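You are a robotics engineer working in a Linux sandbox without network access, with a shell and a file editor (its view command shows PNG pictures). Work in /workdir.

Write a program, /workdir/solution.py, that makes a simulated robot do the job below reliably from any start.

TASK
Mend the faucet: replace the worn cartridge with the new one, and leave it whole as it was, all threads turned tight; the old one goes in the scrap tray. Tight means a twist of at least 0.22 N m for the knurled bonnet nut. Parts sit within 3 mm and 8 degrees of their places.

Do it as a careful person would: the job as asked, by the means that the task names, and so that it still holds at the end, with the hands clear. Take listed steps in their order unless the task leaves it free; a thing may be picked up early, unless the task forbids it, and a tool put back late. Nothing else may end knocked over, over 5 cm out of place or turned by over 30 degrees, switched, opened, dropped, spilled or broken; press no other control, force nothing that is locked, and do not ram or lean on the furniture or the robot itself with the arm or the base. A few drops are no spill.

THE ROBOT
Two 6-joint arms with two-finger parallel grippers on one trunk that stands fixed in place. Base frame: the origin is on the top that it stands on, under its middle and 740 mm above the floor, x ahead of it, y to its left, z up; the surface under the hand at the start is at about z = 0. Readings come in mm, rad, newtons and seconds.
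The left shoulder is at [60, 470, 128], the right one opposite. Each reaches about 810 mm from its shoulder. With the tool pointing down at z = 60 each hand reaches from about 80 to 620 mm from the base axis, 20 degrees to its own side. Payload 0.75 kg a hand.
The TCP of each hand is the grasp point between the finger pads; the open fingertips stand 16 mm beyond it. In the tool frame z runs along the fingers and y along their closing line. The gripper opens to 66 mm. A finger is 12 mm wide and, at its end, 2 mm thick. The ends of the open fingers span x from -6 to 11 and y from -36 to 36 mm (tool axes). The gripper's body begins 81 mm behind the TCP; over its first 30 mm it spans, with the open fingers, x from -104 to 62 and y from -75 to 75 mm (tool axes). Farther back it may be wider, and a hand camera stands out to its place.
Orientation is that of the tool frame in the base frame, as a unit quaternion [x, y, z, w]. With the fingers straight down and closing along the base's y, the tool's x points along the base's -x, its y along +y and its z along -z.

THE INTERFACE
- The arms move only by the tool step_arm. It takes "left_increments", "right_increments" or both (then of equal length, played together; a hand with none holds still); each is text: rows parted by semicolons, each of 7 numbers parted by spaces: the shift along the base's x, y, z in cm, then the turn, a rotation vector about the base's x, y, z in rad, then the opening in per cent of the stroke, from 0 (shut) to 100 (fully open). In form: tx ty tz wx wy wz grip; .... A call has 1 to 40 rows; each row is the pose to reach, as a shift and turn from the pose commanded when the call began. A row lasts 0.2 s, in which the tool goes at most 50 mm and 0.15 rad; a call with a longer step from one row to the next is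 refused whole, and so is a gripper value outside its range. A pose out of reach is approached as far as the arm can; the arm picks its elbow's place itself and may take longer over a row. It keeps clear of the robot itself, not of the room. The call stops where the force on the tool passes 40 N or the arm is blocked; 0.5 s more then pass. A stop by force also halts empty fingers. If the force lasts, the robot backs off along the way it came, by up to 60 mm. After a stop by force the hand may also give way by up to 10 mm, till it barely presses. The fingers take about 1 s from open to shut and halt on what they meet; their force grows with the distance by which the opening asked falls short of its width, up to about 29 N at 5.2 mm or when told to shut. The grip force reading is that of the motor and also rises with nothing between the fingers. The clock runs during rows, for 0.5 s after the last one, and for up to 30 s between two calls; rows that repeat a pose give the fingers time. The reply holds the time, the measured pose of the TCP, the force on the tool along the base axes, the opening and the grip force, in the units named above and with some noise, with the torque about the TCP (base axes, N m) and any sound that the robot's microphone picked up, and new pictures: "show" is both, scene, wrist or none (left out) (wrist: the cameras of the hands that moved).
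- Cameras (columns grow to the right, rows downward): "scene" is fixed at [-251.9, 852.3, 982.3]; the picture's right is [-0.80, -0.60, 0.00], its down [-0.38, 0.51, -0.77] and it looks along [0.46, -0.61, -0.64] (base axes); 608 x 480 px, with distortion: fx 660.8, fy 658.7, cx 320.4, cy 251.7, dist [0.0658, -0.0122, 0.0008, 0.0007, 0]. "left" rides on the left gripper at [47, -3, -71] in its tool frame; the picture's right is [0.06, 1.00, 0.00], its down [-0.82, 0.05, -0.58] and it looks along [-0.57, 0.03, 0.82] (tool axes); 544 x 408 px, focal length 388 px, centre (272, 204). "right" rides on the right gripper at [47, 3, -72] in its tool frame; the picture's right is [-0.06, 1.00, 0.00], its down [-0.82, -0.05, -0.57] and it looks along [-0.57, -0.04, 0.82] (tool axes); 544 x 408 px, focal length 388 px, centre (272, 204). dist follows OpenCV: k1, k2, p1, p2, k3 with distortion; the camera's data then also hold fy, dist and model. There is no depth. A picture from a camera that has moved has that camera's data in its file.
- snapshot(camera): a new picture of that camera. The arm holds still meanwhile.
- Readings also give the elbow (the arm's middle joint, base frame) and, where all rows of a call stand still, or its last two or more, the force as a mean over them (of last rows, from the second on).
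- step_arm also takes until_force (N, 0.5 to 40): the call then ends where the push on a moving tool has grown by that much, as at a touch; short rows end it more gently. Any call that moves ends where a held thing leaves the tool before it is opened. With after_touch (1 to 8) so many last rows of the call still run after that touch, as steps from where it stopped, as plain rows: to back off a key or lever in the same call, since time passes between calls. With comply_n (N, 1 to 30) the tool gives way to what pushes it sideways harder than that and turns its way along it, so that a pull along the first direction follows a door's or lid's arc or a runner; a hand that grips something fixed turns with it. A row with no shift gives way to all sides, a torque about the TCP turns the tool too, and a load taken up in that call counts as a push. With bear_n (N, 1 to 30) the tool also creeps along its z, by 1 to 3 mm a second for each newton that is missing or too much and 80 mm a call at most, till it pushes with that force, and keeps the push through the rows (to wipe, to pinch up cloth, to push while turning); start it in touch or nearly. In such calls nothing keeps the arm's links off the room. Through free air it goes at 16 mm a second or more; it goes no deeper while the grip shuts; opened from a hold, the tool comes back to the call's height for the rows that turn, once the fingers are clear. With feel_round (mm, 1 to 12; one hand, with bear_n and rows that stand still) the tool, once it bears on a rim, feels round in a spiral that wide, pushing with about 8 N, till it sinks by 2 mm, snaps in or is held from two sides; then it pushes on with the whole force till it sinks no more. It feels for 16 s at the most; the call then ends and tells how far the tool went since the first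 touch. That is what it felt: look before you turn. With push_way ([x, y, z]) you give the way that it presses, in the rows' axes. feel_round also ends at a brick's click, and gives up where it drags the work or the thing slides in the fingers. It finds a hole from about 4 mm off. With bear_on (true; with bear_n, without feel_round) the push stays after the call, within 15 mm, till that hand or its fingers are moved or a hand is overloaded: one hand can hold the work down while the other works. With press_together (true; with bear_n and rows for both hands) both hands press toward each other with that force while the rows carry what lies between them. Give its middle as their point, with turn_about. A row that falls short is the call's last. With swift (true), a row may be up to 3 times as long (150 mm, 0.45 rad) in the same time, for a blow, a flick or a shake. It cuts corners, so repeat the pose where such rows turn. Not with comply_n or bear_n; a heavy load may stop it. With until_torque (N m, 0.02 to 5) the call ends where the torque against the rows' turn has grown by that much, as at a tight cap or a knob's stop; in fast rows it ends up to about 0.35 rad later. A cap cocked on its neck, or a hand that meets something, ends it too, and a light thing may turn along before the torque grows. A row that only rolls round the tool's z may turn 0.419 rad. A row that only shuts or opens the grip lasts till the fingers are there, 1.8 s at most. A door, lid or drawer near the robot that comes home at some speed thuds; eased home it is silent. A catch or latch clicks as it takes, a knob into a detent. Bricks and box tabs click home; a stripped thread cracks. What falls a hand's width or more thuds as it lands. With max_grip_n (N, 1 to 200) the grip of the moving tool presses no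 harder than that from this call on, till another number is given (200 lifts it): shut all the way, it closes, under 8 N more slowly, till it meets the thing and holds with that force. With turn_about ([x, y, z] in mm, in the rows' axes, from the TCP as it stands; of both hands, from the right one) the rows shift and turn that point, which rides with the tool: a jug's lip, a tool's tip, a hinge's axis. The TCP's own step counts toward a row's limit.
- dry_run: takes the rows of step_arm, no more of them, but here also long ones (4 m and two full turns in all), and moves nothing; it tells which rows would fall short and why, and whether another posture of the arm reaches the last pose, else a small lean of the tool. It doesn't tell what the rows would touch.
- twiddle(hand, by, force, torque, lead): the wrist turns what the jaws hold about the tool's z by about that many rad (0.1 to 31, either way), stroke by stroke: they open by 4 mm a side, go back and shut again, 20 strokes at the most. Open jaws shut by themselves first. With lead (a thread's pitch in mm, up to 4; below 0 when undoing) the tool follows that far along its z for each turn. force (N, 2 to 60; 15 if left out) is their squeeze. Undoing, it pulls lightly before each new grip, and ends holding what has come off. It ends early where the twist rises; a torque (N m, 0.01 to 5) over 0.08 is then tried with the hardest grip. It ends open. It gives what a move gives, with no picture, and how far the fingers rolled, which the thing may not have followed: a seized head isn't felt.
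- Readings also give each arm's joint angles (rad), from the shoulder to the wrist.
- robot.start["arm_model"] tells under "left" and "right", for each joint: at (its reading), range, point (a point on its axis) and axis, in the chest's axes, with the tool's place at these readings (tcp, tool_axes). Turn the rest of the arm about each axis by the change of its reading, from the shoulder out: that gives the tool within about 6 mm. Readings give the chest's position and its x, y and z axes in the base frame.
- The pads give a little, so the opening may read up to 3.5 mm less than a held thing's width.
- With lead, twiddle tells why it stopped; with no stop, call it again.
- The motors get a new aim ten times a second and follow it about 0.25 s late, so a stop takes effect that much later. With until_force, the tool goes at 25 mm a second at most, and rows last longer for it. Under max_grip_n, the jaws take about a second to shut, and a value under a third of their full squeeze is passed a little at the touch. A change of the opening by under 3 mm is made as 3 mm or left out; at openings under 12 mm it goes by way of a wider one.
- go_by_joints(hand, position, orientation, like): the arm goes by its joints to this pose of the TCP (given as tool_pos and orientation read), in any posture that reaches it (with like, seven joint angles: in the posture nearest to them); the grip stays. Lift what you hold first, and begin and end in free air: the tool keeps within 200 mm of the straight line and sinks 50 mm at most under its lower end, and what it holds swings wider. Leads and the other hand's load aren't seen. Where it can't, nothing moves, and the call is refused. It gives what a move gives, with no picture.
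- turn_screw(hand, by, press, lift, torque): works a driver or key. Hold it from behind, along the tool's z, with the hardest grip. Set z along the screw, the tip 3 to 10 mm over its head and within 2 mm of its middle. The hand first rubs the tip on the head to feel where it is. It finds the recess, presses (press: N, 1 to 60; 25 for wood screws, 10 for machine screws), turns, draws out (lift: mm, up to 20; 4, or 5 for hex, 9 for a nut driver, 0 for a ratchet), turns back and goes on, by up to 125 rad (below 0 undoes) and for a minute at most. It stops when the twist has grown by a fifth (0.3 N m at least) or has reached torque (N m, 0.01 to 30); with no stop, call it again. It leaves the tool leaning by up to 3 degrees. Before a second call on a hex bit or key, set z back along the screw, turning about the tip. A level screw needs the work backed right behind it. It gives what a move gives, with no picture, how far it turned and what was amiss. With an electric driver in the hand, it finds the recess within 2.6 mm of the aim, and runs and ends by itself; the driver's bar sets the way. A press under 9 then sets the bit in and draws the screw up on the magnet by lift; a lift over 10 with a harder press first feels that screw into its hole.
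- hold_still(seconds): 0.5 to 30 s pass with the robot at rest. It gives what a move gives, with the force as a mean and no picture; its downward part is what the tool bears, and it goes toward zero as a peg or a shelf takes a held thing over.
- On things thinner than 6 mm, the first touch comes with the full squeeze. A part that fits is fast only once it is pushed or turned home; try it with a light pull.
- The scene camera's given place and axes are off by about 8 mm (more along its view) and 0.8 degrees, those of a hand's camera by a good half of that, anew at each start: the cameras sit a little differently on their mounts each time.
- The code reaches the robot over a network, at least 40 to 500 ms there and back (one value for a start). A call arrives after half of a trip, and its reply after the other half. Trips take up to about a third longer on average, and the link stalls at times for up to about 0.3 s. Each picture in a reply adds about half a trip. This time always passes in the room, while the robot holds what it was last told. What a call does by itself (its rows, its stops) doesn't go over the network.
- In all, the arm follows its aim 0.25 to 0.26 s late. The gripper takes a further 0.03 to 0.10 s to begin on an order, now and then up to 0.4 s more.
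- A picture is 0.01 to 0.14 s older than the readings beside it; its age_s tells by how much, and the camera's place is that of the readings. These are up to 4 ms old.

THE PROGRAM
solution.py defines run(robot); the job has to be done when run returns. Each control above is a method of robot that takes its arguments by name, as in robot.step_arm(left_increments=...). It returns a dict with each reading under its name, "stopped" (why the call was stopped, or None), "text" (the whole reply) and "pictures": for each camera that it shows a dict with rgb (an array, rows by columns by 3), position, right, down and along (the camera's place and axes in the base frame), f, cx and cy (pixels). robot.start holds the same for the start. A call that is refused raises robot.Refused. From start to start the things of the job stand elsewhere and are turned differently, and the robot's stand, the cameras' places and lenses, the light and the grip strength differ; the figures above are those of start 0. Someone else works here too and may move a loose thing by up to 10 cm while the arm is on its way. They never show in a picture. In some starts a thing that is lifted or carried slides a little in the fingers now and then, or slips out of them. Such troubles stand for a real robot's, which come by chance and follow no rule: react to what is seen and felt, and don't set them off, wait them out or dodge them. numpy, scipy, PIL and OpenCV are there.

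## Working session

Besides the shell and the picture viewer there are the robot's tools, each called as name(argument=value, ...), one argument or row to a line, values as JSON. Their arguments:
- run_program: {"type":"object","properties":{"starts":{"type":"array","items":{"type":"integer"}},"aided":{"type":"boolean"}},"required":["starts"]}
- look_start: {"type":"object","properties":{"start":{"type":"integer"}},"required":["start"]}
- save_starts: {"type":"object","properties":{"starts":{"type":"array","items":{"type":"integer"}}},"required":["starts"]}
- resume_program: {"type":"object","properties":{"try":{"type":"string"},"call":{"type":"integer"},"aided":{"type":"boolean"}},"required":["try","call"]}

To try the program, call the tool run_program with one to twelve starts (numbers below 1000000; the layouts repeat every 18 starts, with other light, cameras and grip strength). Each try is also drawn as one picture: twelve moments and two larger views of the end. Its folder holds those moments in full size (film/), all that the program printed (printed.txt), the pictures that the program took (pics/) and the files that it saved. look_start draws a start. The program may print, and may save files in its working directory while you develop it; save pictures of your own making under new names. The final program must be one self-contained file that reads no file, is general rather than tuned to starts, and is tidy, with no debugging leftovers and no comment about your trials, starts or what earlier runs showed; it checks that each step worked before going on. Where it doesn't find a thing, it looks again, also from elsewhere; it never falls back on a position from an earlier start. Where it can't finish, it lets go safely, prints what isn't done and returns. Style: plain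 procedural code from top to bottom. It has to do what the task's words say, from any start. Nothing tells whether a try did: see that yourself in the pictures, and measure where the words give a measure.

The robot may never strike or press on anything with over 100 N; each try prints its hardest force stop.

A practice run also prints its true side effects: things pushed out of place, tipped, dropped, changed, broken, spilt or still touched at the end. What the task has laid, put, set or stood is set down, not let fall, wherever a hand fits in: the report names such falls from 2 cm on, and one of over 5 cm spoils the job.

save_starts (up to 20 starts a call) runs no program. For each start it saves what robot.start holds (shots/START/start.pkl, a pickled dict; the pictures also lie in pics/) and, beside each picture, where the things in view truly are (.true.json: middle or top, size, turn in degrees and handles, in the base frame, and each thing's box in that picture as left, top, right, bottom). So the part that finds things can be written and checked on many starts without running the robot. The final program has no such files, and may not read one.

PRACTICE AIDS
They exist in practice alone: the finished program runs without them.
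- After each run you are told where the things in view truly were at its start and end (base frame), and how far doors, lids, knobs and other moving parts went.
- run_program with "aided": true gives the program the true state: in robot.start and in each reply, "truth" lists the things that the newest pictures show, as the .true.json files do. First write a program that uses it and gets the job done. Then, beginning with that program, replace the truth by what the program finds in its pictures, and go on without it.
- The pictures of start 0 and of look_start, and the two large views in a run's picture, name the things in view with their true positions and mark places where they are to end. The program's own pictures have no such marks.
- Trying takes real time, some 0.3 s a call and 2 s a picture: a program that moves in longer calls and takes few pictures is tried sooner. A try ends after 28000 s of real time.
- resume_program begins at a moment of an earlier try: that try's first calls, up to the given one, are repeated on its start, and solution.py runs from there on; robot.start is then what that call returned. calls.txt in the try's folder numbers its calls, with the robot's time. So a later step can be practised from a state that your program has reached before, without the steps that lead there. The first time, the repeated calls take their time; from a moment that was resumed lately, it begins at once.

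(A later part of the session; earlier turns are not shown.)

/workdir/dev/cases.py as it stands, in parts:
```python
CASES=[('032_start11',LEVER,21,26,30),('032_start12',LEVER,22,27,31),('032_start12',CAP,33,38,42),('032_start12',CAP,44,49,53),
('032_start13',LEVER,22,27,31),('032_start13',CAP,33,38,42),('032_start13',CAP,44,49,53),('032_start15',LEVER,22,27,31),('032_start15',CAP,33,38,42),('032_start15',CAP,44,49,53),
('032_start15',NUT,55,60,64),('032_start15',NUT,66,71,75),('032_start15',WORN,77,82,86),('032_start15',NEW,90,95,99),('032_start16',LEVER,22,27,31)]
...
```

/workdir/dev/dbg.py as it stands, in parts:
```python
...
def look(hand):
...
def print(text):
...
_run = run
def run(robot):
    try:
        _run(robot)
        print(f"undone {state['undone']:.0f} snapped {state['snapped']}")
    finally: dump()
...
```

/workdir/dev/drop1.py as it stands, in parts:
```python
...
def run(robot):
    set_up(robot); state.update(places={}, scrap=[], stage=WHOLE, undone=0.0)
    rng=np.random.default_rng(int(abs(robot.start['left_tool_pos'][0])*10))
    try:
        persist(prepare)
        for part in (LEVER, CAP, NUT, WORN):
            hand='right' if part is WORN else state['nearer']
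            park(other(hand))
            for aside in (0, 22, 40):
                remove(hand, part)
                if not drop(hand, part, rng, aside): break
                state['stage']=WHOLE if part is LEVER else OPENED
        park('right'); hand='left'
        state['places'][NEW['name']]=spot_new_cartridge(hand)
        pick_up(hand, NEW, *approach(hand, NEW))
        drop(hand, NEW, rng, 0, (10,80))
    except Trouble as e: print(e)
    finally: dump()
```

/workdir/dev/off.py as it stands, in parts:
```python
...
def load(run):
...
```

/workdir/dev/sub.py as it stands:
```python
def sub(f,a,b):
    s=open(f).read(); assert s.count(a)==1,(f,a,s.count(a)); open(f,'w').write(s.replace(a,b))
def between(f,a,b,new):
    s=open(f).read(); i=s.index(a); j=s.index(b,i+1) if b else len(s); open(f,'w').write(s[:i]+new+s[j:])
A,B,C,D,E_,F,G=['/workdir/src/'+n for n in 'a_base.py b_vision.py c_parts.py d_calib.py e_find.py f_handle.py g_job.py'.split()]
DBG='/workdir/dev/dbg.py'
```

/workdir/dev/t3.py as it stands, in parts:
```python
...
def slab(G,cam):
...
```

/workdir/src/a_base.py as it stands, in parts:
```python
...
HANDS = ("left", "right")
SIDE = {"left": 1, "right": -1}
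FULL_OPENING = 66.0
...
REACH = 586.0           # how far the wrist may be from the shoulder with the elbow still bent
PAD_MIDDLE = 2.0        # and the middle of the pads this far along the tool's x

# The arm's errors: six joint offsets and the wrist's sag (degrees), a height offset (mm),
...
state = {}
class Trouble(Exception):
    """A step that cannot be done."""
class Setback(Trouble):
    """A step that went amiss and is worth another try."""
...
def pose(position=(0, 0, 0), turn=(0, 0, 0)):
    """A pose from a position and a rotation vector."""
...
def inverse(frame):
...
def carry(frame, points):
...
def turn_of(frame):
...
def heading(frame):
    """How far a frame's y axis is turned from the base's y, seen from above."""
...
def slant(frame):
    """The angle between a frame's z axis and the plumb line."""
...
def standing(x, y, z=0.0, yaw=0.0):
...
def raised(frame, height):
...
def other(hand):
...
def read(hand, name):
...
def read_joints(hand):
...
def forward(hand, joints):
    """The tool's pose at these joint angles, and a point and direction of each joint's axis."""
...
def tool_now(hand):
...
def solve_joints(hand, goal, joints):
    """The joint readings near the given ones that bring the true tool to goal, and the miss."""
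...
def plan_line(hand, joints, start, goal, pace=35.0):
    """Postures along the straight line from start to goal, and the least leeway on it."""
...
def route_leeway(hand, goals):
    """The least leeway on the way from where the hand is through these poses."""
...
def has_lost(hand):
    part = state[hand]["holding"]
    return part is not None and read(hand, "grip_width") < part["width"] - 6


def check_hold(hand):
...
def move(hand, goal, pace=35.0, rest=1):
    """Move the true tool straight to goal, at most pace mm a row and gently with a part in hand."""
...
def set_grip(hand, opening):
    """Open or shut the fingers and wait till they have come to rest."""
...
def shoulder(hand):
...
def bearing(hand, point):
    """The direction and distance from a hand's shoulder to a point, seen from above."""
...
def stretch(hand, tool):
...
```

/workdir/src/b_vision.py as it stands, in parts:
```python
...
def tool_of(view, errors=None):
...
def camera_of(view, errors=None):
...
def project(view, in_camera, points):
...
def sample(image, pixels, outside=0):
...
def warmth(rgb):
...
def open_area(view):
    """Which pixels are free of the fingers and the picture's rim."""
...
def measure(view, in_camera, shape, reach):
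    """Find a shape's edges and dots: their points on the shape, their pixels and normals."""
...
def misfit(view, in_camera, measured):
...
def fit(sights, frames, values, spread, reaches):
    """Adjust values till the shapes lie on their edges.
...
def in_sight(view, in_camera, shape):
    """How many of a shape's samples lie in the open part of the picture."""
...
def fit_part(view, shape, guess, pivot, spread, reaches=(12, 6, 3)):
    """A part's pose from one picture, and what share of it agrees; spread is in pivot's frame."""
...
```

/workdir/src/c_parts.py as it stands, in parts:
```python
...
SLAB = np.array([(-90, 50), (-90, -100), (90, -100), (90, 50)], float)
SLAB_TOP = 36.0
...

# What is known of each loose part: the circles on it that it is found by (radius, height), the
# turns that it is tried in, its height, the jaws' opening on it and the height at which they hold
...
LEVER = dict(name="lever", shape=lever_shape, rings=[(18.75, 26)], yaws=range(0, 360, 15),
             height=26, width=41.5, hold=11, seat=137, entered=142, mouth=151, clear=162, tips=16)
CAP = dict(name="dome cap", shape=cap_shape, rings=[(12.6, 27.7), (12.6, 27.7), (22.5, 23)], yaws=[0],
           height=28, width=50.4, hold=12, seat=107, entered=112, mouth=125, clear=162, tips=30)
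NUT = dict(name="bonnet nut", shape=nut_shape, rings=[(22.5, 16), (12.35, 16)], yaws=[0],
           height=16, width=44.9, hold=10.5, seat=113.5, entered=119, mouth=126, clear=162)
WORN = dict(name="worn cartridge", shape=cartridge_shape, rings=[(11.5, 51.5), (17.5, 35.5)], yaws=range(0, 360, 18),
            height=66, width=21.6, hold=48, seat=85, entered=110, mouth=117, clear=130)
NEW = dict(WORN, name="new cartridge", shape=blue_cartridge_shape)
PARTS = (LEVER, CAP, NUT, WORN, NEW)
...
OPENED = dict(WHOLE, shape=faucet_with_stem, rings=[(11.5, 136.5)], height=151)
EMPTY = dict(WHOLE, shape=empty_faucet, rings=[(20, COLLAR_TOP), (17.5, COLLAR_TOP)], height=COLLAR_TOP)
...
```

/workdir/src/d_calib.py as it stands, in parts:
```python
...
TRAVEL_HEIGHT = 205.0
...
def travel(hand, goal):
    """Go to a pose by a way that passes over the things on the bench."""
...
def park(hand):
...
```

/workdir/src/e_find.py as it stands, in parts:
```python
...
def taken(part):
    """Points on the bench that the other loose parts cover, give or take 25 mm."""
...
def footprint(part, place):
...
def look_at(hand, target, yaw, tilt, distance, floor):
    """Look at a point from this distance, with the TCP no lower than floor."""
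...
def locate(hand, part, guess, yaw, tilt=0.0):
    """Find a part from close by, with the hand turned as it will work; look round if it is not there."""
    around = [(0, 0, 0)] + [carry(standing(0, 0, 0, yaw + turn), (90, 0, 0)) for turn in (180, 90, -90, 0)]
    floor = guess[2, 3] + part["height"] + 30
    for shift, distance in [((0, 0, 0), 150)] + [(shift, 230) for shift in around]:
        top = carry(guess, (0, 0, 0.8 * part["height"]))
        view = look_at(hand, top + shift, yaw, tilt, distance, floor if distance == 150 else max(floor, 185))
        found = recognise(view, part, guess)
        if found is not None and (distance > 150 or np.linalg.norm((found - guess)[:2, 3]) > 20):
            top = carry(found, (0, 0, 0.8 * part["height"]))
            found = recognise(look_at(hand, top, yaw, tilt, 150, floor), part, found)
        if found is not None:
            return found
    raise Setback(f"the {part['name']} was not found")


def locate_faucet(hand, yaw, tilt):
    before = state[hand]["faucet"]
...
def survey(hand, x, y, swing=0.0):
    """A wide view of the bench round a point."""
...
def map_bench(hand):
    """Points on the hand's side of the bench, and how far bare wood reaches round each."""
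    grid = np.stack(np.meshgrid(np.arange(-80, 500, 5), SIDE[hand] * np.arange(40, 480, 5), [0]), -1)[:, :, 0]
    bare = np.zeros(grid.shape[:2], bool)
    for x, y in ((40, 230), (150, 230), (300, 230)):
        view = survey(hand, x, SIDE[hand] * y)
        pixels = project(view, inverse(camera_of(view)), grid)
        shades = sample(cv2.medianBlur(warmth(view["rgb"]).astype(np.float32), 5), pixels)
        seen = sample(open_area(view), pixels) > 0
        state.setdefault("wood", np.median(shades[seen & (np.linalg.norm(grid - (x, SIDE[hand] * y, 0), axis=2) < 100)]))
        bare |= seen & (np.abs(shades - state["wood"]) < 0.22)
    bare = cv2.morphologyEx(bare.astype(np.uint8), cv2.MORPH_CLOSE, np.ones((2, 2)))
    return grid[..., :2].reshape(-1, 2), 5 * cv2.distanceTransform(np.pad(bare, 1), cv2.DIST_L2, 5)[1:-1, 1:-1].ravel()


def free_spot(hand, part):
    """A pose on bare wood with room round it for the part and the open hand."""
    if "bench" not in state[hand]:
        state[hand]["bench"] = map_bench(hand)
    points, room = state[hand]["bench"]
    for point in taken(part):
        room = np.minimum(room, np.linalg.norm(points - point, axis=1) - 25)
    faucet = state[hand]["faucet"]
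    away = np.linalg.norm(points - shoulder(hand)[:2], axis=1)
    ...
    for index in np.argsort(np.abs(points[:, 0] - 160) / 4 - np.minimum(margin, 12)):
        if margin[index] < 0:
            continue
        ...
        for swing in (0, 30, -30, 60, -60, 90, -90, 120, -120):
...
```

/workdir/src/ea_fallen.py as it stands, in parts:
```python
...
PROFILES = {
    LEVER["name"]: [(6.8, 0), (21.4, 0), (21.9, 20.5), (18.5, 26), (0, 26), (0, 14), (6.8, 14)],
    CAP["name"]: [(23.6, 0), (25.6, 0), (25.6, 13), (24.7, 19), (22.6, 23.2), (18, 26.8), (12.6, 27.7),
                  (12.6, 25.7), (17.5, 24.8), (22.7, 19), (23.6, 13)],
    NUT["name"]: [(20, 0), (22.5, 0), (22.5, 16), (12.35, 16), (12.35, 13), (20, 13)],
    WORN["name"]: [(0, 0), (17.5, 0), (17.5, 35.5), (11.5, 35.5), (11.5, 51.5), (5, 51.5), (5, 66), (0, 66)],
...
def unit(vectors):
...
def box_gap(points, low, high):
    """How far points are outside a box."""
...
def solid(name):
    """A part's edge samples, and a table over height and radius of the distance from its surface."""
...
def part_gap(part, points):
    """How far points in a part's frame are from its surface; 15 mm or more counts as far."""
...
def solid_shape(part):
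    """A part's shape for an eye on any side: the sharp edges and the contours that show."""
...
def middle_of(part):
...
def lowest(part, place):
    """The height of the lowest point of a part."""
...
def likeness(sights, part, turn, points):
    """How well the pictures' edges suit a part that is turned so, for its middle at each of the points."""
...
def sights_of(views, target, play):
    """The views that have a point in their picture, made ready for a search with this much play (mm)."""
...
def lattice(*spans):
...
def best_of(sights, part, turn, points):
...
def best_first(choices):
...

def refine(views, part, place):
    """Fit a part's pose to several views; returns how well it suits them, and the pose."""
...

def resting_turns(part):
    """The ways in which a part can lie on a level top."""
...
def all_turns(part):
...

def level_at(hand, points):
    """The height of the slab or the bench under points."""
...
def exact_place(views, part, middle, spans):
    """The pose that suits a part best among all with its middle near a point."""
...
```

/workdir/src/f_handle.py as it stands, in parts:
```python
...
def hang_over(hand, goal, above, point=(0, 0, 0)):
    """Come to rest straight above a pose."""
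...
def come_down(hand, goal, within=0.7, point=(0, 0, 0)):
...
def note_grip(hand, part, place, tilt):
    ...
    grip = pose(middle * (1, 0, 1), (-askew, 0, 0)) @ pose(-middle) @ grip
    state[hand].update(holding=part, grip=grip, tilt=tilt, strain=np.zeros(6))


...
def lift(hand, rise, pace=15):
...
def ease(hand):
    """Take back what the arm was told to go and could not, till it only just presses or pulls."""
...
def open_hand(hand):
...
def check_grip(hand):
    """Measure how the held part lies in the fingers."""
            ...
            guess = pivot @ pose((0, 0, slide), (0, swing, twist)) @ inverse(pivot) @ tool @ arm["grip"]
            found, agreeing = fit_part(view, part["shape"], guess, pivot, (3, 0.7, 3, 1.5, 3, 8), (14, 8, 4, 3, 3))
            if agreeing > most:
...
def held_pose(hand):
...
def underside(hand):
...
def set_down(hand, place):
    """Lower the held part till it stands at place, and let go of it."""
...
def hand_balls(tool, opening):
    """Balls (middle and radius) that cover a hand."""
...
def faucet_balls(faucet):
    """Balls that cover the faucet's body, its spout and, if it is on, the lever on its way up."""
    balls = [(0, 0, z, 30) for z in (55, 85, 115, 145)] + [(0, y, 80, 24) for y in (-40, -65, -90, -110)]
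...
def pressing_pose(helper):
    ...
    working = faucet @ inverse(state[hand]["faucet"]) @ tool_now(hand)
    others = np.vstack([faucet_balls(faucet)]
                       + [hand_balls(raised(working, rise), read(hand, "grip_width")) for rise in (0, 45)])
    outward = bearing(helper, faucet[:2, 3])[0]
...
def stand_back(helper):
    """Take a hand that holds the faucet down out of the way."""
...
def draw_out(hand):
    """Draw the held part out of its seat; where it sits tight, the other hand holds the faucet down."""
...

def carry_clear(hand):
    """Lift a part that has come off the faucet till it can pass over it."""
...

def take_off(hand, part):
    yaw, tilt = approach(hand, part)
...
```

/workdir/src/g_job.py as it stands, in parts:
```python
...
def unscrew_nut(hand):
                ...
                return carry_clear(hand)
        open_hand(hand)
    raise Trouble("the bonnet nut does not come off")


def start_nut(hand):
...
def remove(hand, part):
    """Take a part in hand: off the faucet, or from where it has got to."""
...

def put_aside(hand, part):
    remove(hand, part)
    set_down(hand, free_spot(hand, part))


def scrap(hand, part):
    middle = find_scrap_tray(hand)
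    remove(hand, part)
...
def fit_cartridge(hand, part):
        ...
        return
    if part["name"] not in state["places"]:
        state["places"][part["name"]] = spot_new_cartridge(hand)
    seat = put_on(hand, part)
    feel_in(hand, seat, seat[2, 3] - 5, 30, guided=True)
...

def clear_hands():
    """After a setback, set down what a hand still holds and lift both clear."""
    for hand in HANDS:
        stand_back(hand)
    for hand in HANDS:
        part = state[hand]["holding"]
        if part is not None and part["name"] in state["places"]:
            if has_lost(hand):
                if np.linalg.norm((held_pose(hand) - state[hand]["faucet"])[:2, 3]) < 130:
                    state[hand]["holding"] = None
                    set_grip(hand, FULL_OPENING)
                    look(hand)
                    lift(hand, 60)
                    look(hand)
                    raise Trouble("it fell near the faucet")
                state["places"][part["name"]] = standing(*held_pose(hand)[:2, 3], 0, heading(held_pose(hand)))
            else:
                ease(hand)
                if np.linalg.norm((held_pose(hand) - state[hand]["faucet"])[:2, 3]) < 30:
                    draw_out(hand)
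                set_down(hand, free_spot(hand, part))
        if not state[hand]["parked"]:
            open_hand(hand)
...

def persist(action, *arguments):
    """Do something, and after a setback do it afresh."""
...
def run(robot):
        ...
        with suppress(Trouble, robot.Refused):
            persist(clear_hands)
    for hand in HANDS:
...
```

```bash
cd /workdir && cat > dev/t45.py <<'E'
exec(open('/workdir/dev/off.py').read()); exec(open('/workdir/dev/cases.py').read())
import time
res=pickle.load(open('/workdir/dev/places.pkl','rb'))
def metrics(views,part,place):
    ag=n=0; w=[]
    for v in views:
        T=inverse(camera_of(v))@place; sh=solid_shape(part)
        m=measure(v,T,sh,3); ag+=(np.abs(misfit(v,T,m))<1.5).sum(); n+=in_sight(v,T,sh)
        eye=inverse(T)[:3,3]
        P,_,one,two=solid(part['name'])[0].transpose(1,0,2); d=unit(eye-P)
        P=P[((d*one).sum(1)>0.4)&((d*two).sum(1)>0.4)]
        rays=P[:,None]+unit(eye-P)[:,None]*(np.arange(1.2,8,0.4)**2)[:,None]; P=P[part_gap(part,rays).min(1)>-0.45]
        px=project(v,T,P)[None]; ok=sample(open_area(v),px)[0]>0
        w+=list(warmth(sample(v['rgb'],px))[0][ok])
    return f"ag {ag/max(n,1):.2f} warm {np.percentile(w or [0],[25,50,75]).round(2)}"
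for k,(run,part,a,b,c) in enumerate(CASES):
    if k%2!=int(sys.argv[1]): continue
    log=load(run); views=log[b:b+3]; hand=views[0]['hand']
    true=carry(res[k],middle_of(part))
    s,p=exact_place(views,part,true+(3,-3,2),(12,12,12))
    print(k,part['name'],f"TRUE {s:.2f} ({np.linalg.norm(carry(p,middle_of(part))-true):.0f}) tilt {np.degrees(np.arccos(p[2,2])):.0f}",metrics(views,part,p),'wood',round(state.get('wood',0),2),flush=True)
    for q in (CAP,NUT,WORN)+((LEVER,) if k in(2,5,9,10) else ()):
        if q is part or (q is WORN and part is NEW): continue
        s,p=exact_place(views,q,true,(12,12,12)); print(k,'    ',q['name'],f"{s:.2f}",metrics(views,q,p),flush=True)
    if k in (9,11):
        q=part; views=log[a:b]; s,p=exact_place(views,q,carry(state[hand]['faucet'],(0,0,130)),(12,12,12)); print(k,'    absent',q['name'],f"{s:.2f}",metrics(views,q,p),flush=True)
E
(OMP_NUM_THREADS=1 python3 dev/t45.py 0 > /tmp/a.txt & OMP_NUM_THREADS=1 python3 dev/t45.py 1 > /tmp/b.txt; wait); sort -n -s -k1,1 /tmp/a.txt /tmp/b.txt
```

```text
0 lever TRUE 0.35 (2) tilt 40 ag 0.76 warm [0.1  0.15 0.22] wood 0.41
0      dome cap 0.17 ag 0.49 warm [0.09 0.13 0.21]
0      bonnet nut 0.19 ag 0.50 warm [0.1  0.15 0.23]
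0      worn cartridge 0.20 ag 0.51 warm [0.11 0.14 0.22]
1 lever TRUE 0.38 (1) tilt 178 ag 0.84 warm [-0.    0.14  0.19] wood 0.37
1      dome cap 0.22 ag 0.42 warm [0.   0.17 0.21]
1      bonnet nut 0.22 ag 0.44 warm [0.   0.16 0.21]
1      worn cartridge 0.19 ag 0.39 warm [-0.    0.14  0.19]
2 dome cap TRUE 0.37 (0) tilt 9 ag 0.73 warm [0.09 0.14 0.21] wood 0.37
2      bonnet nut 0.29 ag 0.58 warm [0.09 0.15 0.23]
2      worn cartridge 0.25 ag 0.52 warm [0.1  0.13 0.17]
2      lever 0.25 ag 0.50 warm [0.09 0.13 0.18]
3 dome cap TRUE 0.38 (0) tilt 40 ag 0.79 warm [0.08 0.16 0.28] wood 0.37
3      bonnet nut 0.28 ag 0.53 warm [0.08 0.17 0.3 ]
3      worn cartridge 0.21 ag 0.59 warm [0.13 0.23 0.43]
4 lever TRUE 0.41 (1) tilt 179 ag 0.83 warm [0.02 0.11 0.19] wood 0.34
4      dome cap 0.19 ag 0.49 warm [0.04 0.16 0.2 ]
4      bonnet nut 0.22 ag 0.62 warm [0.05 0.17 0.2 ]
4      worn cartridge 0.17 ag 0.45 warm [0.02 0.08 0.18]
5 dome cap TRUE 0.37 (0) tilt 1 ag 0.73 warm [0.07 0.14 0.19] wood 0.34
5      bonnet nut 0.36 ag 0.64 warm [0.08 0.14 0.18]
5      worn cartridge 0.23 ag 0.57 warm [0.12 0.14 0.17]
5      lever 0.26 ag 0.53 warm [0.1  0.13 0.16]
6 dome cap TRUE 0.42 (0) tilt 41 ag 0.74 warm [0.07 0.13 0.2 ] wood 0.34
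6      bonnet nut 0.27 ag 0.59 warm [0.07 0.13 0.22]
6      worn cartridge 0.20 ag 0.49 warm [0.11 0.25 0.62]
7 lever TRUE 0.32 (1) tilt 90 ag 0.65 warm [0.06 0.15 0.33] wood 0.38
7      dome cap 0.18 ag 0.55 warm [0.06 0.14 0.34]
7      bonnet nut 0.21 ag 0.51 warm [0.13 0.24 0.41]
7      worn cartridge 0.16 ag 0.55 warm [0.04 0.13 0.23]
8 dome cap TRUE 0.35 (1) tilt 8 ag 0.73 warm [0.06 0.13 0.19] wood 0.38
8      bonnet nut 0.29 ag 0.56 warm [0.06 0.14 0.19]
8      worn cartridge 0.23 ag 0.64 warm [0.09 0.14 0.18]
9 dome cap TRUE 0.34 (0) tilt 4 ag 0.71 warm [0.04 0.09 0.15] wood 0.38
9      bonnet nut 0.35 ag 0.66 warm [0.04 0.08 0.14]
9      worn cartridge 0.20 ag 0.59 warm [0.06 0.14 0.23]
9      lever 0.23 ag 0.61 warm [0.06 0.12 0.21]
9     absent dome cap 0.31 ag 0.50 warm [0.37 0.81 0.95]
10 bonnet nut TRUE 0.40 (0) tilt 16 ag 0.85 warm [0.79 0.86 0.96] wood 0.38
10      dome cap 0.33 ag 0.51 warm [0.78 0.85 0.94]
10      worn cartridge 0.18 ag 0.47 warm [0.12 0.24 0.87]
10      lever 0.24 ag 0.52 warm [0.17 0.81 0.9 ]
11 bonnet nut TRUE 0.41 (0) tilt 177 ag 0.78 warm [0.85 1.08 1.42] wood 0.38
11      dome cap 0.30 ag 0.54 warm [0.67 0.98 1.22]
11      worn cartridge 0.29 ag 0.52 warm [0.37 0.82 1.14]
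11     absent bonnet nut 0.28 ag 0.51 warm [0.1  0.19 0.38]
12 worn cartridge TRUE 0.30 (1) tilt 70 ag 0.76 warm [0.21 0.33 0.44] wood 0.38
12      dome cap 0.18 ag 0.55 warm [0.34 0.43 0.49]
12      bonnet nut 0.14 ag 0.43 warm [0.35 0.44 0.48]
13 new cartridge TRUE 0.34 (0) tilt 89 ag 0.80 warm [-1.15 -1.04 -0.58] wood 0.38
13      dome cap 0.22 ag 0.47 warm [-1.19 -1.09 -0.92]
13      bonnet nut 0.25 ag 0.56 warm [-1.2  -1.1  -0.76]
14 lever TRUE 0.38 (9) tilt 26 ag 0.76 warm [0.2  0.23 0.3 ] wood 0.53
14      dome cap 0.17 ag 0.47 warm [0.21 0.28 0.38]
14      bonnet nut 0.19 ag 0.43 warm [0.21 0.26 0.36]
14      worn cartridge 0.18 ag 0.54 warm [0.2  0.24 0.31]
```

```bash
cd /workdir && python3 - <<'E'
exec(open('/workdir/dev/sub.py').read())
EA='/workdir/src/ea_fallen.py'
between(EA,'def refine(','def resting_turns','''def tint(views, part, place):
    """How much warmer than the bench a part's faces look."""
    points, _, one, two = solid(part["name"])[0].transpose(1, 0, 2)
    shades = []
    for view in views:
        in_camera = inverse(camera_of(view)) @ place
        toward = unit(inverse(in_camera)[:3, 3] - points)
        facing = np.minimum((toward * one).sum(1), (toward * two).sum(1)) > 0.4
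        pixels = project(view, in_camera, points)[None]
        shades += list(warmth(sample(view["rgb"], pixels))[(sample(open_area(view), pixels) > 0) & facing])
    return np.median(shades or [0]) - state[views[0]["hand"]]["wood"]


def refine(views, part, place):
    """Fit a part's pose to several views; returns how well it suits them, and the pose."""
    def placed(values):
        return place @ pose(middle_of(part) + values[:3], values[3:]) @ pose(-middle_of(part))

    def frames(values):
        return [inverse(camera_of(view)) @ placed(values) for view in views]

    middle, shape = carry(place, middle_of(part)), solid_shape(part)
    for angle in (8, 5, 5, 3):
        turns = [pose(turn=turn_of(place)) @ pose(turn=angle * way) for way in np.vstack([np.eye(4, 3), -np.eye(3)])]
        place = best_first([best_of(sights_of(views, middle, 2), part, turn, middle + lattice(8, 8, 8) / 2)
                            for turn in turns])[0][1]
        middle = carry(place, middle_of(part))
    values, agreeing = fit([(view, shape) for view in views], frames, np.zeros(6), np.repeat([4.0, 8], 3), (8, 5, 3))
    share = sum(agreeing) / max(sum(in_sight(view, frame, shape) for view, frame in zip(views, frames(values))), 80)
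    found = placed(values)
    score = likeness(sights_of(views, middle, 0.7), part, pose(turn=turn_of(found)), carry(found, [middle_of(part)]))[0]
    return score * share * (part["tint"][0] < tint(views, part, found) < part["tint"][1]), found


''')
between(EA,'def level_at',None,'''def over_slab(hand, points):
    return box_gap(carry(inverse(state[hand]["faucet"]), points)[..., :2], SLAB.min(0), SLAB.max(0)) < 0


def near_wood(views, points):
    """Which points of the bench have bare wood about them."""
    near = np.zeros(len(points), bool)
    for view in views:
        if "wood" not in view:
            wood = (np.abs(warmth(view["rgb"]) - state[view["hand"]]["wood"]) < 0.2) * open_area(view)
            view["wood"] = cv2.blur(wood.astype(np.float32), (90, 90))
        near |= sample(view["wood"], project(view, inverse(camera_of(view)), points)[None])[0] > 0.25
    return near


def rough_places(views, part, around, span):
    """Where on bench or slab the middle of a part may be, the likeliest first."""
    rests = [(turn, lowest(part, turn @ pose(-middle_of(part)))) for turn in resting_turns(part)]
    found = []
    for x, y in product(np.arange(-span, span + 1, 100), repeat=2):
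        points = lattice(48, 48, 0) + (around[0] + x, around[1] + y, 0)
        points[:, 2] = SLAB_TOP * over_slab(views[0]["hand"], points)
        points = points[near_wood(views, points) | (points[:, 2] > 0)
                        | (np.linalg.norm(points[:, :2] - around[:2], axis=1) < 90)]
        sights = sights_of(views, points.mean(0), 2) if len(points) else []
        if sights:
            found.append(best_first([best_of(sights, part, turn, points - (0, 0, low)) for turn, low in rests])[0])
    return [carry(place, middle_of(part)) for _, place in best_first(found)]


def exact_place(views, part, middle):
    """The pose that suits a part best among all with its middle near a point."""
    sights, points = sights_of(views, middle, 2), lattice(16, 16, 16) + middle
    if not sights:
        return 0, None
    found = best_first([best_of(sights, part, turn, points) for turn in all_turns(part)])
    return best_first([refine(views, part, place) for _, place in found[:8]])[0]


def close_views(hand, point):
    """Views of a point from three sides, from high up where tall things may be near."""
    cramped = np.linalg.norm(point[:2] - state[hand]["faucet"][:2, 3]) < 190 or point[0] > 360
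    return [look_at(hand, point, bearing(hand, point)[0] + swing, -5, 190, TRAVEL_HEIGHT if cramped else 130)
            for swing in (70, -70, 0)]


def likely_points(hand, part, last):
    """Where to look for a part that was last at a point: straight below it, then farther and farther off."""
    faucet = state[hand]["faucet"]
    if np.linalg.norm(last[:2] - faucet[:2, 3]) < 60 and last[2] > 80:
        yield carry(faucet, (0, 0, max(part["mouth"] + 7, 131)))
    else:
        yield from rough_places(close_views(hand, last * (1, 1, 0) + (0, 0, 20)), part, last, 0)
    views = [survey(hand, *last[:2])]
    for radius, count, span in ((130, 6, 200), (280, 10, 400)):
        for angle in np.arange(count) * 2 * np.pi / count:
            x, y = last[:2] + radius * np.array([np.cos(angle), np.sin(angle)])
            if x < 480 and np.hypot(x, y) > 100 and 170 < bearing(hand, (x, y))[1] < 800:
                views.append(survey(hand, x, y))
        yield from rough_places(views, part, last, span)[:span // 40]


def find_fallen(hand, part):
    """The pose of a part that may lie in any posture, or None."""
    tried, results = [], [(0.15, None)]
    for point in likely_points(hand, part, state["astray"][part["name"]]):
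        if all(np.linalg.norm(point - before) > 12 for before in tried) and point[0] < 560:
            tried.append(point)
            results = best_first(results + [exact_place(close_views(hand, point), part, point)])
            if results[0][0] > 0.19:
                break
    return results[0][1]
''')
# part table
between(C,'# What is known of each loose part','PARTS = ','''# What is known of each loose part. rings: the circles on it that it is found by (radius, height).
# yaws: the turns that it is tried in. tint: how much warmer than the bench it looks, at least and at most.
# width, hold: the jaws' opening on it and the height at which they hold it. tips: their opening to press on it.
# seat, entered, mouth, clear: the height of its underside in its seat (for the nut, where its thread
# begins), well entered, at the seat's mouth, and passing over the faucet.
LEVER = dict(name="lever", shape=lever_shape, rings=[(18.75, 26)], yaws=range(0, 360, 15), tint=(-0.7, 0.1),
             height=26, width=41.5, hold=11, tips=16, seat=137, entered=142, mouth=151, clear=162)
CAP = dict(name="dome cap", shape=cap_shape, rings=[(12.6, 27.7), (12.6, 27.7), (22.5, 23)], yaws=[0], tint=(-0.7, 0.1),
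           height=28, width=50.4, hold=12, tips=30, seat=107, entered=112, mouth=125, clear=162)
NUT = dict(name="bonnet nut", shape=nut_shape, rings=[(22.5, 16), (12.35, 16)], yaws=[0], tint=(0.1, 2),
           height=16, width=44.9, hold=10.5, seat=113.5, entered=119, mouth=126, clear=162)
WORN = dict(name="worn cartridge", shape=cartridge_shape, rings=[(11.5, 51.5), (17.5, 35.5)], yaws=range(0, 360, 18),
            tint=(-0.4, 0.4), height=66, width=21.6, hold=48, seat=85, entered=110, mouth=117, clear=130)
NEW = dict(WORN, name="new cartridge", shape=blue_cartridge_shape, tint=(-3, -0.5))
''')
# bench map per hand, shared margins
sub(E_,'''        state.setdefault("wood", np.median(shades[seen & (np.linalg.norm(grid - (x, SIDE[hand] * y, 0), axis=2) < 100)]))
        bare |= seen & (np.abs(shades - state["wood"]) < 0.22)''','''        central = np.linalg.norm(grid - (x, SIDE[hand] * y, 0), axis=2) < 100
        wood = state[hand].setdefault("wood", np.median(shades[seen & central]))
        bare |= seen & (np.abs(shades - wood) < 0.22)''')
between(E_,'def free_spot','        if margin[index] < 0','''def bench_room(hand, part):
    """The mapped points, and how far from each it is to anything but this part."""
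    if "bench" not in state[hand]:
        state[hand]["bench"] = map_bench(hand)
    points, room = state[hand]["bench"]
    return points, np.minimum(room, np.linalg.norm(points[:, None] - taken(part), axis=2).min(1) - 25)


def handiness(hand, points):
    """How far points are inside the area where the hand can work freely."""
    faucet = state[hand]["faucet"]
    away = np.linalg.norm(points - shoulder(hand)[:2], axis=1)
    return np.min([away - 170, 500 - away, np.linalg.norm(points, axis=1) - 165, points[:, 0], 400 - points[:, 0],
                   np.linalg.norm(points - faucet[:2, 3], axis=1) - 135,
                   np.linalg.norm(points - carry(faucet, (0, -110, 0))[:2], axis=1) - 105], axis=0)


def free_spot(hand, part):
    """A pose on bare wood with room round it for the part and the open hand."""
    points, room = bench_room(hand, part)
    margin = np.minimum(room - 50, handiness(hand, points))
    for index in np.argsort(np.abs(points[:, 0] - 160) / 4 - np.minimum(margin, 12)):
''')
sub(E_,'''    raise Setback(f"the {part['name']} was not found")


def locate_faucet''','''    if part in PARTS:
        state["astray"][part["name"]] = guess[:3, 3]
    raise Setback(f"the {part['name']} was not found")


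def locate_faucet''')
sub(A,'''    part = state[hand]["holding"]
    return part is not None and read(hand, "grip_width") < part["width"] - 6''','''    return state[hand]["holding"] is not None and read(hand, "grip_width") < 0.72 * state[hand]["width"]''')
sub(F,'''    state[hand].update(holding=part, grip=grip, tilt=tilt, strain=np.zeros(6))
''','''    state[hand].update(holding=part, shape=part["shape"], width=part["width"], grip=grip, tilt=tilt, strain=np.zeros(6))
''')
sub(F,'''fit_part(view, part["shape"], guess, pivot, (3, 0.7''','''fit_part(view, arm["shape"], guess, pivot, (3, 0.7''')
sub(F,'''    part = state[hand]["holding"]
    travel(hand, raised(place, 60) @ inverse(state[hand]["grip"]))
    check_grip(hand)
    free = hover''','''    part = state[hand]["holding"]
    travel(hand, raised(place, 60) @ inverse(state[hand]["grip"]))
    check_grip(hand)
    free = hover''')
sub(F,'''    open_hand(hand)
    lift(hand, part["height"] - part["hold"] + 40)
''','''    open_hand(hand)
    move(hand, tool_now(hand) @ pose((0, 0, -25)), pace=10, rest=0)
    lift(hand, part["height"] - part["hold"] + 20)
''')
sub(F,'''    """Balls that cover the faucet's body, its spout and, if it is on, the lever on its way up."""''','''    """Balls that cover the faucet's body, its spout and, if it is on, the lever on its way up."""''')
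sub(F,'''    others = np.vstack([faucet_balls(faucet)]
''','''    others = np.vstack([faucet_balls(faucet), [(0, 0, z, POLE) for z in range(50, 400, 25)]]
''')
sub(A,"PAD_MIDDLE = 2.0        # and the middle of the pads this far along the tool's x\n","PAD_MIDDLE = 2.0        # the middle of the pads lies this far along the tool's x\nPOLE = 25.0             # the radius of the pole that stands at the origin\n")
between(F,'def carry_clear','def take_off','''def note_off(hand):
    """Note that the part in this hand has left its seat."""
    part = state[hand]["holding"]
    state["places"][part["name"]] = held_pose(hand)
    state["stage"] = EMPTY if part in (WORN, NEW) else OPENED


def carry_clear(hand):
    """Lift a part that has come off the faucet till it can pass over it."""
    part = state[hand]["holding"]
    note_off(hand)
    lift(hand, part["clear"] - lowest(part, held_pose(hand)) + 5, pace=10)


''')
between(G,'def put_aside','def scrap','''def put_aside(hand, part):
    if part["name"] not in state["places"]:
        remove(hand, part)
        set_down(hand, free_spot(hand, part))


''')
sub(G,'''    if part["name"] not in state["places"]:
        put_aside(hand, part)
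    seat = put_on''','''    put_aside(hand, part)
    seat = put_on''')
between(G,'def clear_hands','STEPS = ','''def clear_hands():
    """After a setback, set down what a hand still holds and lift both clear."""
    for hand in HANDS:
        stand_back(hand)
    for hand in HANDS:
        part = state[hand]["holding"]
        if part is not None and part["name"] not in state["places"] and underside(hand) > part["seat"] + 6:
            note_off(hand)
        if part is not None and part["name"] in state["places"]:
            state["astray"][part["name"]] = held_pose(hand)[:3, 3]
            if not has_lost(hand):
                take_away(hand)
                lay_down(hand, bench_spots(hand, part))
        if not state[hand]["parked"]:
            if read(hand, "grip_width") > 4:
                open_hand(hand)
            state[hand]["holding"] = None
            lift(hand, max(TRAVEL_HEIGHT + 10 - tool_now(hand)[2, 3], 0))
            open_hand(hand)


''')
between(G,'def persist','def run(robot)','''def persist(hand, action, *arguments):
    """Do something, and after a setback put things right and do it afresh."""
    for attempt in range(9):
        try:
            if attempt:
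                clear_hands()
            for part in PARTS:
                if part["name"] in state["astray"]:
                    recover(hand, part)
            return action(*arguments)
        except Setback as setback:
            print(f"Setback: {setback}.")
    raise Trouble("there were too many setbacks")


def do_step(action, hand, part):
    hand = hand or state["nearer"]
    persist(hand, park, other(hand))
    persist(hand, action, hand, part)


''')
sub(G,'state.update(places={}, scrap=[]','state.update(places={}, astray={}, scrap=[]')
sub(G,'persist(prepare)','persist(None, prepare)')
sub(G,'            persist(clear_hands)','            clear_hands()')
E
cat > src/fa_recover.py <<'E'


# ---------------------------------------------------------------- picking up a part that has fallen

FINGER = np.array([(x, y, z) for z, back, front, thick in ((16, -3.5, 8, 2), (7, -5, 9.5, 7), (-3, -7, 11, 13),
                                                           (-15, -8.5, 12, 19), (-30, -11, 14, 26))
                   for x in (back, 2, front) for y in (0, thick)])


def hand_cover(tool, opening):
    """Points on the fingers and balls (middle and radius) over the rest of a hand."""
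    points = np.vstack([(FINGER + (0, opening / 2, 0)) * (1, side, 1) for side in (1, -1)])
    balls = hand_balls(tool, opening)
    return np.vstack([np.c_[carry(tool, points), np.zeros(len(points))], balls[balls[:, 3] > 20]])


def scene_gap(hand, part, balls):
    """The least gap between these balls and the bench, the faucet, the pole and the other parts."""
    faucet, points = state[hand]["faucet"], balls[:, :3]
    local = carry(inverse(faucet), points)
    posts = [(faucet[:2, 3], 24, max(part["seat"] - 5, 107)), ((0, 0), POLE, 999), ((0, 0), 60, 60),
             (faucet[:2, 3], 10, 151 * (state["stage"] is not EMPTY))]
    posts += [(point, 26, each["height"] + 4) for each in PARTS if each is not part and each["name"] in state["places"]
              for point in footprint(each, state["places"][each["name"]])]
    gaps = [points[:, 2], box_gap(local, (*SLAB.min(0), 0), (*SLAB.max(0), SLAB_TOP)),
            box_gap(local, (-17, -118, 0), (17, 0, 97))]
    gaps += [np.maximum(np.linalg.norm(points[:, :2] - middle, axis=1) - radius, points[:, 2] - top)
             for middle, radius, top in posts]
    return (np.min(gaps, axis=0) - balls[:, 3]).min()


def over_clutter(hand, balls):
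    """Whether the hand's body comes low over anything but bare wood."""
    points, room = state[hand]["bench"]
    low = balls[(balls[:, 3] > 0) & (balls[:, 2] - balls[:, 3] < 36) & (np.arange(len(balls)) >= len(balls) - 6)]
    return any(room[np.abs(points - ball[:2]).sum(1).argmin()] < 0.6 * ball[3] for ball in low)


def grip_lines(part):
    """Lines along which the fingers can shut on a part: middle, direction and the part's width there."""
    radii, heights = np.transpose(PROFILES[part["name"]][1:3])
    lines = [((0, 0, height), (np.cos(angle), np.sin(angle), 0), 2 * radii[0])
             for height in np.linspace(3, heights[1] - 3, 4) for angle in np.arange(12) * np.pi / 12]
    if part is LEVER:
        lines += [((0, 0, 13), (0, 0, 1), 26), ((0, -40, 21.6), (0, 0, 1), 8.5), ((0, -40, 21), (1, 0, 0), 20)]
    return lines


def grips(part):
    """Ways to hold a part: the tool's pose in the part's frame, and the part's width."""
    for middle, way, width in grip_lines(part):
        third = np.array([1.0, 0, 0]) if way[2] else np.array([0, 0, -1.0])
        line = pose(middle)
        line[:3, :3] = np.column_stack([np.cross(way, third), way, third])
        for flip, angle in product((0, 180), range(0, 360, 5)):
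            yield line @ pose(turn=(0, angle, 0)) @ pose(turn=(0, 0, flip)) @ pose((-PAD_MIDDLE, 0, -8)), width


def opening_for(width):
    return min(width + 24, FULL_OPENING)


def landings(part, tool, width):
    """How a part that is held so can be put on a level top: how far from upright (as a cost), and its pose.
    A part that is let go while it leans a little falls upright."""
    back = -tool[:3, 2]
    side = (np.sign(back[0] + 1e-6), 0, 0) if part is LEVER else unit(back * (1, 1, 0) + 1e-6)
    leans = (0, 5, 10) if part["height"] > 40 else (0, 8, 16, 24)
    found = []
    for cost, up, leans in ((0, (0, 0, 1), leans), (100, side, [0]), (200, (0, 0, -1), [0])):
        for lean in leans:
            leant = carry(pose(turn=lean * unit(np.cross(up, back))), up)
            turn = pose(turn=np.degrees(np.arccos(np.clip(leant[2], -1, 1))) * unit(np.cross(leant, (1e-6, 0, 1))))
            place = raised(turn, -lowest(part, turn))
            balls = hand_cover(place @ tool, opening_for(width))
            if (balls[:, 2] - balls[:, 3] - np.where(balls[:, 3] > 0, 4, 0)).min() > 0:
                found.append((cost + lean / 2 + slant(place @ tool) / 4, place))
                break
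    return found


def plan_grip(hand, part, place):
    """The best way to take a part that lies at place: the tool's pose in its frame and its width, or None."""
    choices = []
    for tool, width in grips(part):
        goal = place @ tool
        if goal[2, 2] > -0.5 or abs(goal[2, 1]) > 0.55 or stretch(hand, goal @ pose((0, 0, -50))) > REACH:
            continue
        sweep = [(width + 8, 0)] + [(opening_for(width), back) for back in (0, 15, 30)]
        covers = [hand_cover(tool @ pose((0, 0, -back)), opening) for opening, back in sweep]
        own = np.vstack(covers)
        balls = np.c_[carry(place, own[:, :3]), own[:, 3]]
        room = min(part_gap(part, own[own[:, 3] == 0, :3]).min(), scene_gap(hand, part, balls) + 1.5, 4)
        if room < 1.2 or over_clutter(hand, hand_cover(goal, width)):
            continue
        ahead = (balls[:, 0] + balls[:, 3] - 0.45 * balls[:, 2]).max() - max(place[0, 3] + 30, 385)
        cost = min(landings(part, tool, width) or [(300, None)], key=lambda landing: landing[0])[0]
        cost += slant(goal) / 4 + 25 * abs(goal[2, 1]) - 5 * room + 2 * max(ahead, 0)
        choices.append((-cost, tool, width))
    for _, tool, width in best_first(choices)[:900]:
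        goal = place @ tool
        if route_leeway(hand, [raised(goal, max(TRAVEL_HEIGHT - goal[2, 3], 30)), goal @ pose((0, 0, -50)), goal]) > 0:
            return tool, width
    return None


def take_fallen(hand, part, place, tool, width):
    """Grip a part that lies at place with the tool at this pose in its frame, and lift it."""
    set_grip(hand, opening_for(width))
    hang_over(hand, place @ tool @ pose((0, 0, -45)), 0)
    pivot = place @ pose(middle_of(part))
    found, agreeing = fit_part(look(hand), solid_shape(part), place, pivot, (3, 3, 3, 1, 1, 1), (16, 8, 4, 3))
    if agreeing < 0.4:
        raise Setback(f"the {part['name']} does not lie where it was seen")
    goal = pose(carry(found, middle_of(part)) - pivot[:3, 3]) @ place @ tool
    come_down(hand, goal, 1.0)
    set_grip(hand, 0)
    if abs(read(hand, "grip_width") - width + 1) > 4.5:
        raise Setback(f"the {hand} hand did not get hold of the {part['name']}")
    grip = pose((inverse(tool_now(hand)) @ goal)[:3, 3] * (1, 0, 1)) @ inverse(tool)
    state[hand].update(holding=part, shape=solid_shape(part), width=width, grip=grip, tilt=0, strain=np.zeros(6))
    take_away(hand)


def take_away(hand):
    """Lift the held part from wherever it rests."""
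    ease(hand)
    if np.linalg.norm((held_pose(hand) - state[hand]["faucet"])[:2, 3]) < 45 and underside(hand) > 80:
        draw_out(hand)
    else:
        lift(hand, 30, pace=8)


def bench_spots(hand, part):
    """Points on the bench where a part can be turned over, the roomiest first."""
    points, room = bench_room(hand, part)
    handy = np.flatnonzero((handiness(hand, points) > 0) & (room > 40) & (points % 20 == 0).all(1))
    return [(*points[index], 0) for index in handy[np.argsort(-room[handy])][:40]]


def slab_spots(hand):
    """Points on the slab, the nearest to the other hand first."""
    spots = carry(state[hand]["faucet"], [(x, y, SLAB_TOP) for x in (-62, 62) for y in (-70, -45, 20)])
    return sorted(spots, key=lambda spot: bearing(other(hand), spot)[1])


def plan_landing(hand, spots):
    """A pose for the held part at one of the spots, as near to upright as the hand can bring it and
    turned so that the hand can lean sideways to take it again."""
    part, tool, width = state[hand]["holding"], inverse(state[hand]["grip"]), state[hand]["width"]
    points, room = bench_room(hand, part)
    choices = []
    for (cost, rest), (rank, spot), yaw in product(landings(part, tool, width), enumerate(spots), range(0, 360, 20)):
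        place = standing(*spot, yaw) @ pose(carry(rest, middle_of(part)) * (-1, -1, 0)) @ rest
        balls = hand_cover(place @ tool, FULL_OPENING)
        body = np.c_[carry(place, solid(part["name"])[0][::10, 0]), np.zeros(len(solid(part["name"])[0][::10]))]
        clear = scene_gap(hand, part, np.vstack([balls, body]) + (0, 0, 14, 0))
        if spot[2] == 0:
            ends = np.vstack([footprint(part, place), carry(place @ tool, [(0, -25, 0), (0, 25, 0)])[:, :2]])
            clear = min([clear] + [room[np.abs(points - end).sum(1).argmin()] - 15 for end in ends])
        if clear < 10 or spot[2] == 0 and over_clutter(hand, balls):
            continue
        outward = standing(0, 0, 0, bearing(hand, spot)[0])[:3, 0]
        lean = place[:3, 0] * (part is LEVER) if cost > 200 else place[:3, 2] * (cost > 100)
        choices.append((-cost - rank / 3 - 30 * abs(lean @ outward) - 10 * abs((place @ tool)[:3, 2] @ outward), place))
    for _, place in best_first(choices):
        goal = place @ tool
        if route_leeway(hand, [raised(goal, TRAVEL_HEIGHT - goal[2, 3]), goal]) > 0.05:
            return place
    raise Trouble(f"there is no room to set the {part['name']} down")


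def lay_down(hand, spots):
    part = state[hand]["holding"]
    check_grip(hand)
    place = plan_landing(hand, spots)
    set_down(hand, place)
    state["astray"][part["name"]] = carry(place, middle_of(part))


def stands_ready(hand, part, place):
    """Whether a part stands upright where the hand can take it in the usual way."""
    return (place[2, 2] > 0.98 and place[2, 3] < 12 and handiness(hand, place[None, :2, 3])[0] > -15
            and np.linalg.norm(taken(part) - place[:2, 3], axis=1).min() > 55)


def recover(hand, part):
    """Find a part that has gone astray and stand it on the bench, by as many quarter turns as that takes.
    Where it lies out of reach, the other hand passes it over by way of the slab."""
    for _ in range(6):
        for each in (hand, other(hand)):
            park(other(each))
            bench_room(each, part)
            place = find_fallen(each, part)
            if place is None:
                continue
            state["places"][part["name"]] = standing(*place[:2, 3], max(place[2, 3], 0), heading(place))
            state["astray"][part["name"]] = carry(place, middle_of(part))
            if each == hand and stands_ready(hand, part, place):
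                del state["astray"][part["name"]]
                return
            grip = plan_grip(each, part, place)
            if grip is not None:
                take_fallen(each, part, place, *grip)
                lay_down(each, bench_spots(each, part) if each == hand else slab_spots(each))
                break
        else:
            raise Trouble(f"the {part['name']} has fallen where no hand gets at it")
    raise Trouble(f"the {part['name']} cannot be stood upright")
E
ls src; cat > dev/t46.py <<'E'
exec(open('/workdir/dev/off.py').read()); exec(open('/workdir/dev/cases.py').read())
import time
res=pickle.load(open('/workdir/dev/places.pkl','rb'))
def fake(hand,tool,joints):
    j,miss=solve_joints(hand,tool,joints); T=forward(hand,j)[0]
    full=np.zeros(7); full[state[hand]['moving']]=j
    state['reading']={hand+'_joint angles':full,hand+'_tool_pos':T[:3,3],hand+'_orientation':Rotation.from_matrix(T[:3,:3]).as_quat()}
def desc(T): return f"tilt {slant(T):.0f} yline {np.degrees(np.arcsin(T[2,1])):.0f} {'cam-low' if T[2,0]<0 else 'motor-low'}"
for k,(run,part,a,b,c) in enumerate(CASES):
    if k%2!=int(sys.argv[1]): continue
    log=load(run); v=log[c-1]; hand=v['hand']; state['stage']=EMPTY if part in (WORN,NEW) else OPENED; state['places']={}
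    if 'bench' not in state[hand]:
        p,r=state[other(hand)]['bench']; state[hand]['bench']=(p*(1,-1),r)
    place=res[k]; txt=''
    for it in range(4):
        fake(hand,raised(tool_of(v),30),v['joints']); t0=time.time()
        g=plan_grip(hand,part,place)
        if g is None: txt+=' NO GRIP'; break
        tool,width=g; t1=time.time()-t0
        txt+=f"\n{k}    at {carry(tool,(2,0,8)).round(0)} w {width:.0f} pick {desc(place@tool)}"
        goal=raised(place@tool,60); j=plan_line(hand,read_joints(hand),tool_now(hand),goal)[0][-1]; fake(hand,goal,j)
        state[hand].update(holding=part,grip=inverse(tool),width=width)
        try: land=plan_landing(hand,bench_spots(hand,part))
        except Trouble as e: txt+=str(e); break
        up=np.degrees(np.arccos(land[2,2]))
        txt+=f" -> {land[:2,3].round()} up {up:.0f} {desc(land@tool)} {t1:.0f}s {time.time()-t0:.0f}s"
        if up<30: break
        place=land
    print(k,part['name'],f"up {np.degrees(np.arccos(res[k][2,2])):.0f} d={bearing(hand,res[k][:2,3])[1]:.0f}",txt,flush=True)
E
(OMP_NUM_THREADS=1 python3 dev/t46.py 0 > /tmp/a.txt & OMP_NUM_THREADS=1 python3 dev/t46.py 1 > /tmp/b.txt; wait); sort -n -s -k1,1 /tmp/a.txt /tmp/b.txt
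```

```text
a_base.py
b_vision.py
c_parts.py
d_calib.py
e_find.py
ea_fallen.py
f_handle.py
fa_recover.py
g_job.py
0 lever up 40 d=442 
0    at [ 0.  0. 13.] w 43 pick tilt 40 yline 3 motor-low -> [ 60. 180.] up 0 tilt 0 yline 0 motor-low 2s 3s
1 lever up 176 d=352 
1    at [0. 0. 3.] w 43 pick tilt 57 yline 1 cam-low -> [ 73. 200.] up 90 tilt 30 yline 0 motor-low 2s 3s
1    at [0. 0. 3.] w 43 pick tilt 15 yline -0 motor-low -> [ 65. 200.] up 24 tilt 51 yline -0 cam-low 1s 3s
2 dome cap up 8 d=489 
2    at [ 0.  0. 10.] w 51 pick tilt 8 yline -1 motor-low -> [ 80. 180.] up 0 tilt 0 yline 0 motor-low 2s 3s
3 dome cap up 40 d=490 
3    at [ 0.  0. 10.] w 51 pick tilt 40 yline 5 cam-low -> [ 80. 180.] up 0 tilt 0 yline 0 motor-low 1s 2s
4 lever up 176 d=367 
4    at [0. 0. 3.] w 43 pick tilt 32 yline 3 motor-low -> [ 73. 200.] up 90 tilt 56 yline -15 cam-low 3s 5s
4    at [0. 0. 3.] w 43 pick tilt 15 yline -0 motor-low -> [ 85. 200.] up 24 tilt 51 yline -0 cam-low 1s 3s
5 dome cap up 1 d=472 
5    at [ 0.  0. 10.] w 51 pick tilt 1 yline 0 motor-low -> [ 80. 200.] up 0 tilt 0 yline 0 motor-low 3s 4s
6 dome cap up 41 d=470 
6    at [ 0.  0. 10.] w 51 pick tilt 41 yline 1 cam-low -> [ 80. 200.] up 0 tilt 0 yline 0 motor-low 2s 2s
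7 lever up 89 d=313 
7    at [0. 0. 3.] w 43 pick tilt 7 yline -7 cam-low -> [  93. -200.] up 90 tilt 0 yline -0 cam-low 1s 2s
7    at [0. 0. 3.] w 43 pick tilt 15 yline -0 motor-low -> [  75. -200.] up 24 tilt 51 yline -0 cam-low 1s 4s
8 dome cap up 8 d=477 
8    at [ 0.  0. 10.] w 51 pick tilt 8 yline -1 motor-low -> [  80. -200.] up 0 tilt 0 yline 0 motor-low 2s 3s
9 dome cap up 4 d=565  NO GRIP
10 bonnet nut up 15 d=476 
10    at [ 0.  0. 13.] w 45 pick tilt 10 yline 0 motor-low -> [  80. -200.] up 0 tilt 5 yline 0 cam-low 2s 2s
11 bonnet nut up 176 d=597 
11    at [0. 0. 3.] w 45 pick tilt 23 yline 1 cam-low -> [  80. -200.] up 180 tilt 20 yline 0 cam-low 1s 2s
11    at [0. 0. 3.] w 45 pick tilt 50 yline 0 cam-low -> [  92. -200.] up 90 tilt 40 yline 0 motor-low 2s 4s
11    at [ 0.  0. 13.] w 45 pick tilt 60 yline 0 cam-low -> [  80. -200.] up 0 tilt 30 yline 0 motor-low 1s 2s
12 worn cartridge up 70 d=490 
12    at [ 0.  0. 32.] w 35 pick tilt 50 yline 0 cam-low -> [  80. -200.] up 0 tilt 20 yline 0 motor-low 1s 2s
13 new cartridge up 89 d=338 
13    at [ 0.  0. 32.] w 35 pick tilt 28 yline -14 motor-low -> [ 80. 200.] up 0 tilt 65 yline 0 cam-low 1s 2s
14 lever up 34 d=534 
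14    at [ 0.  0. 13.] w 43 pick tilt 8 yline -7 motor-low -> [  80. -200.] up 0 tilt 30 yline 0 cam-low 1s 2s
```

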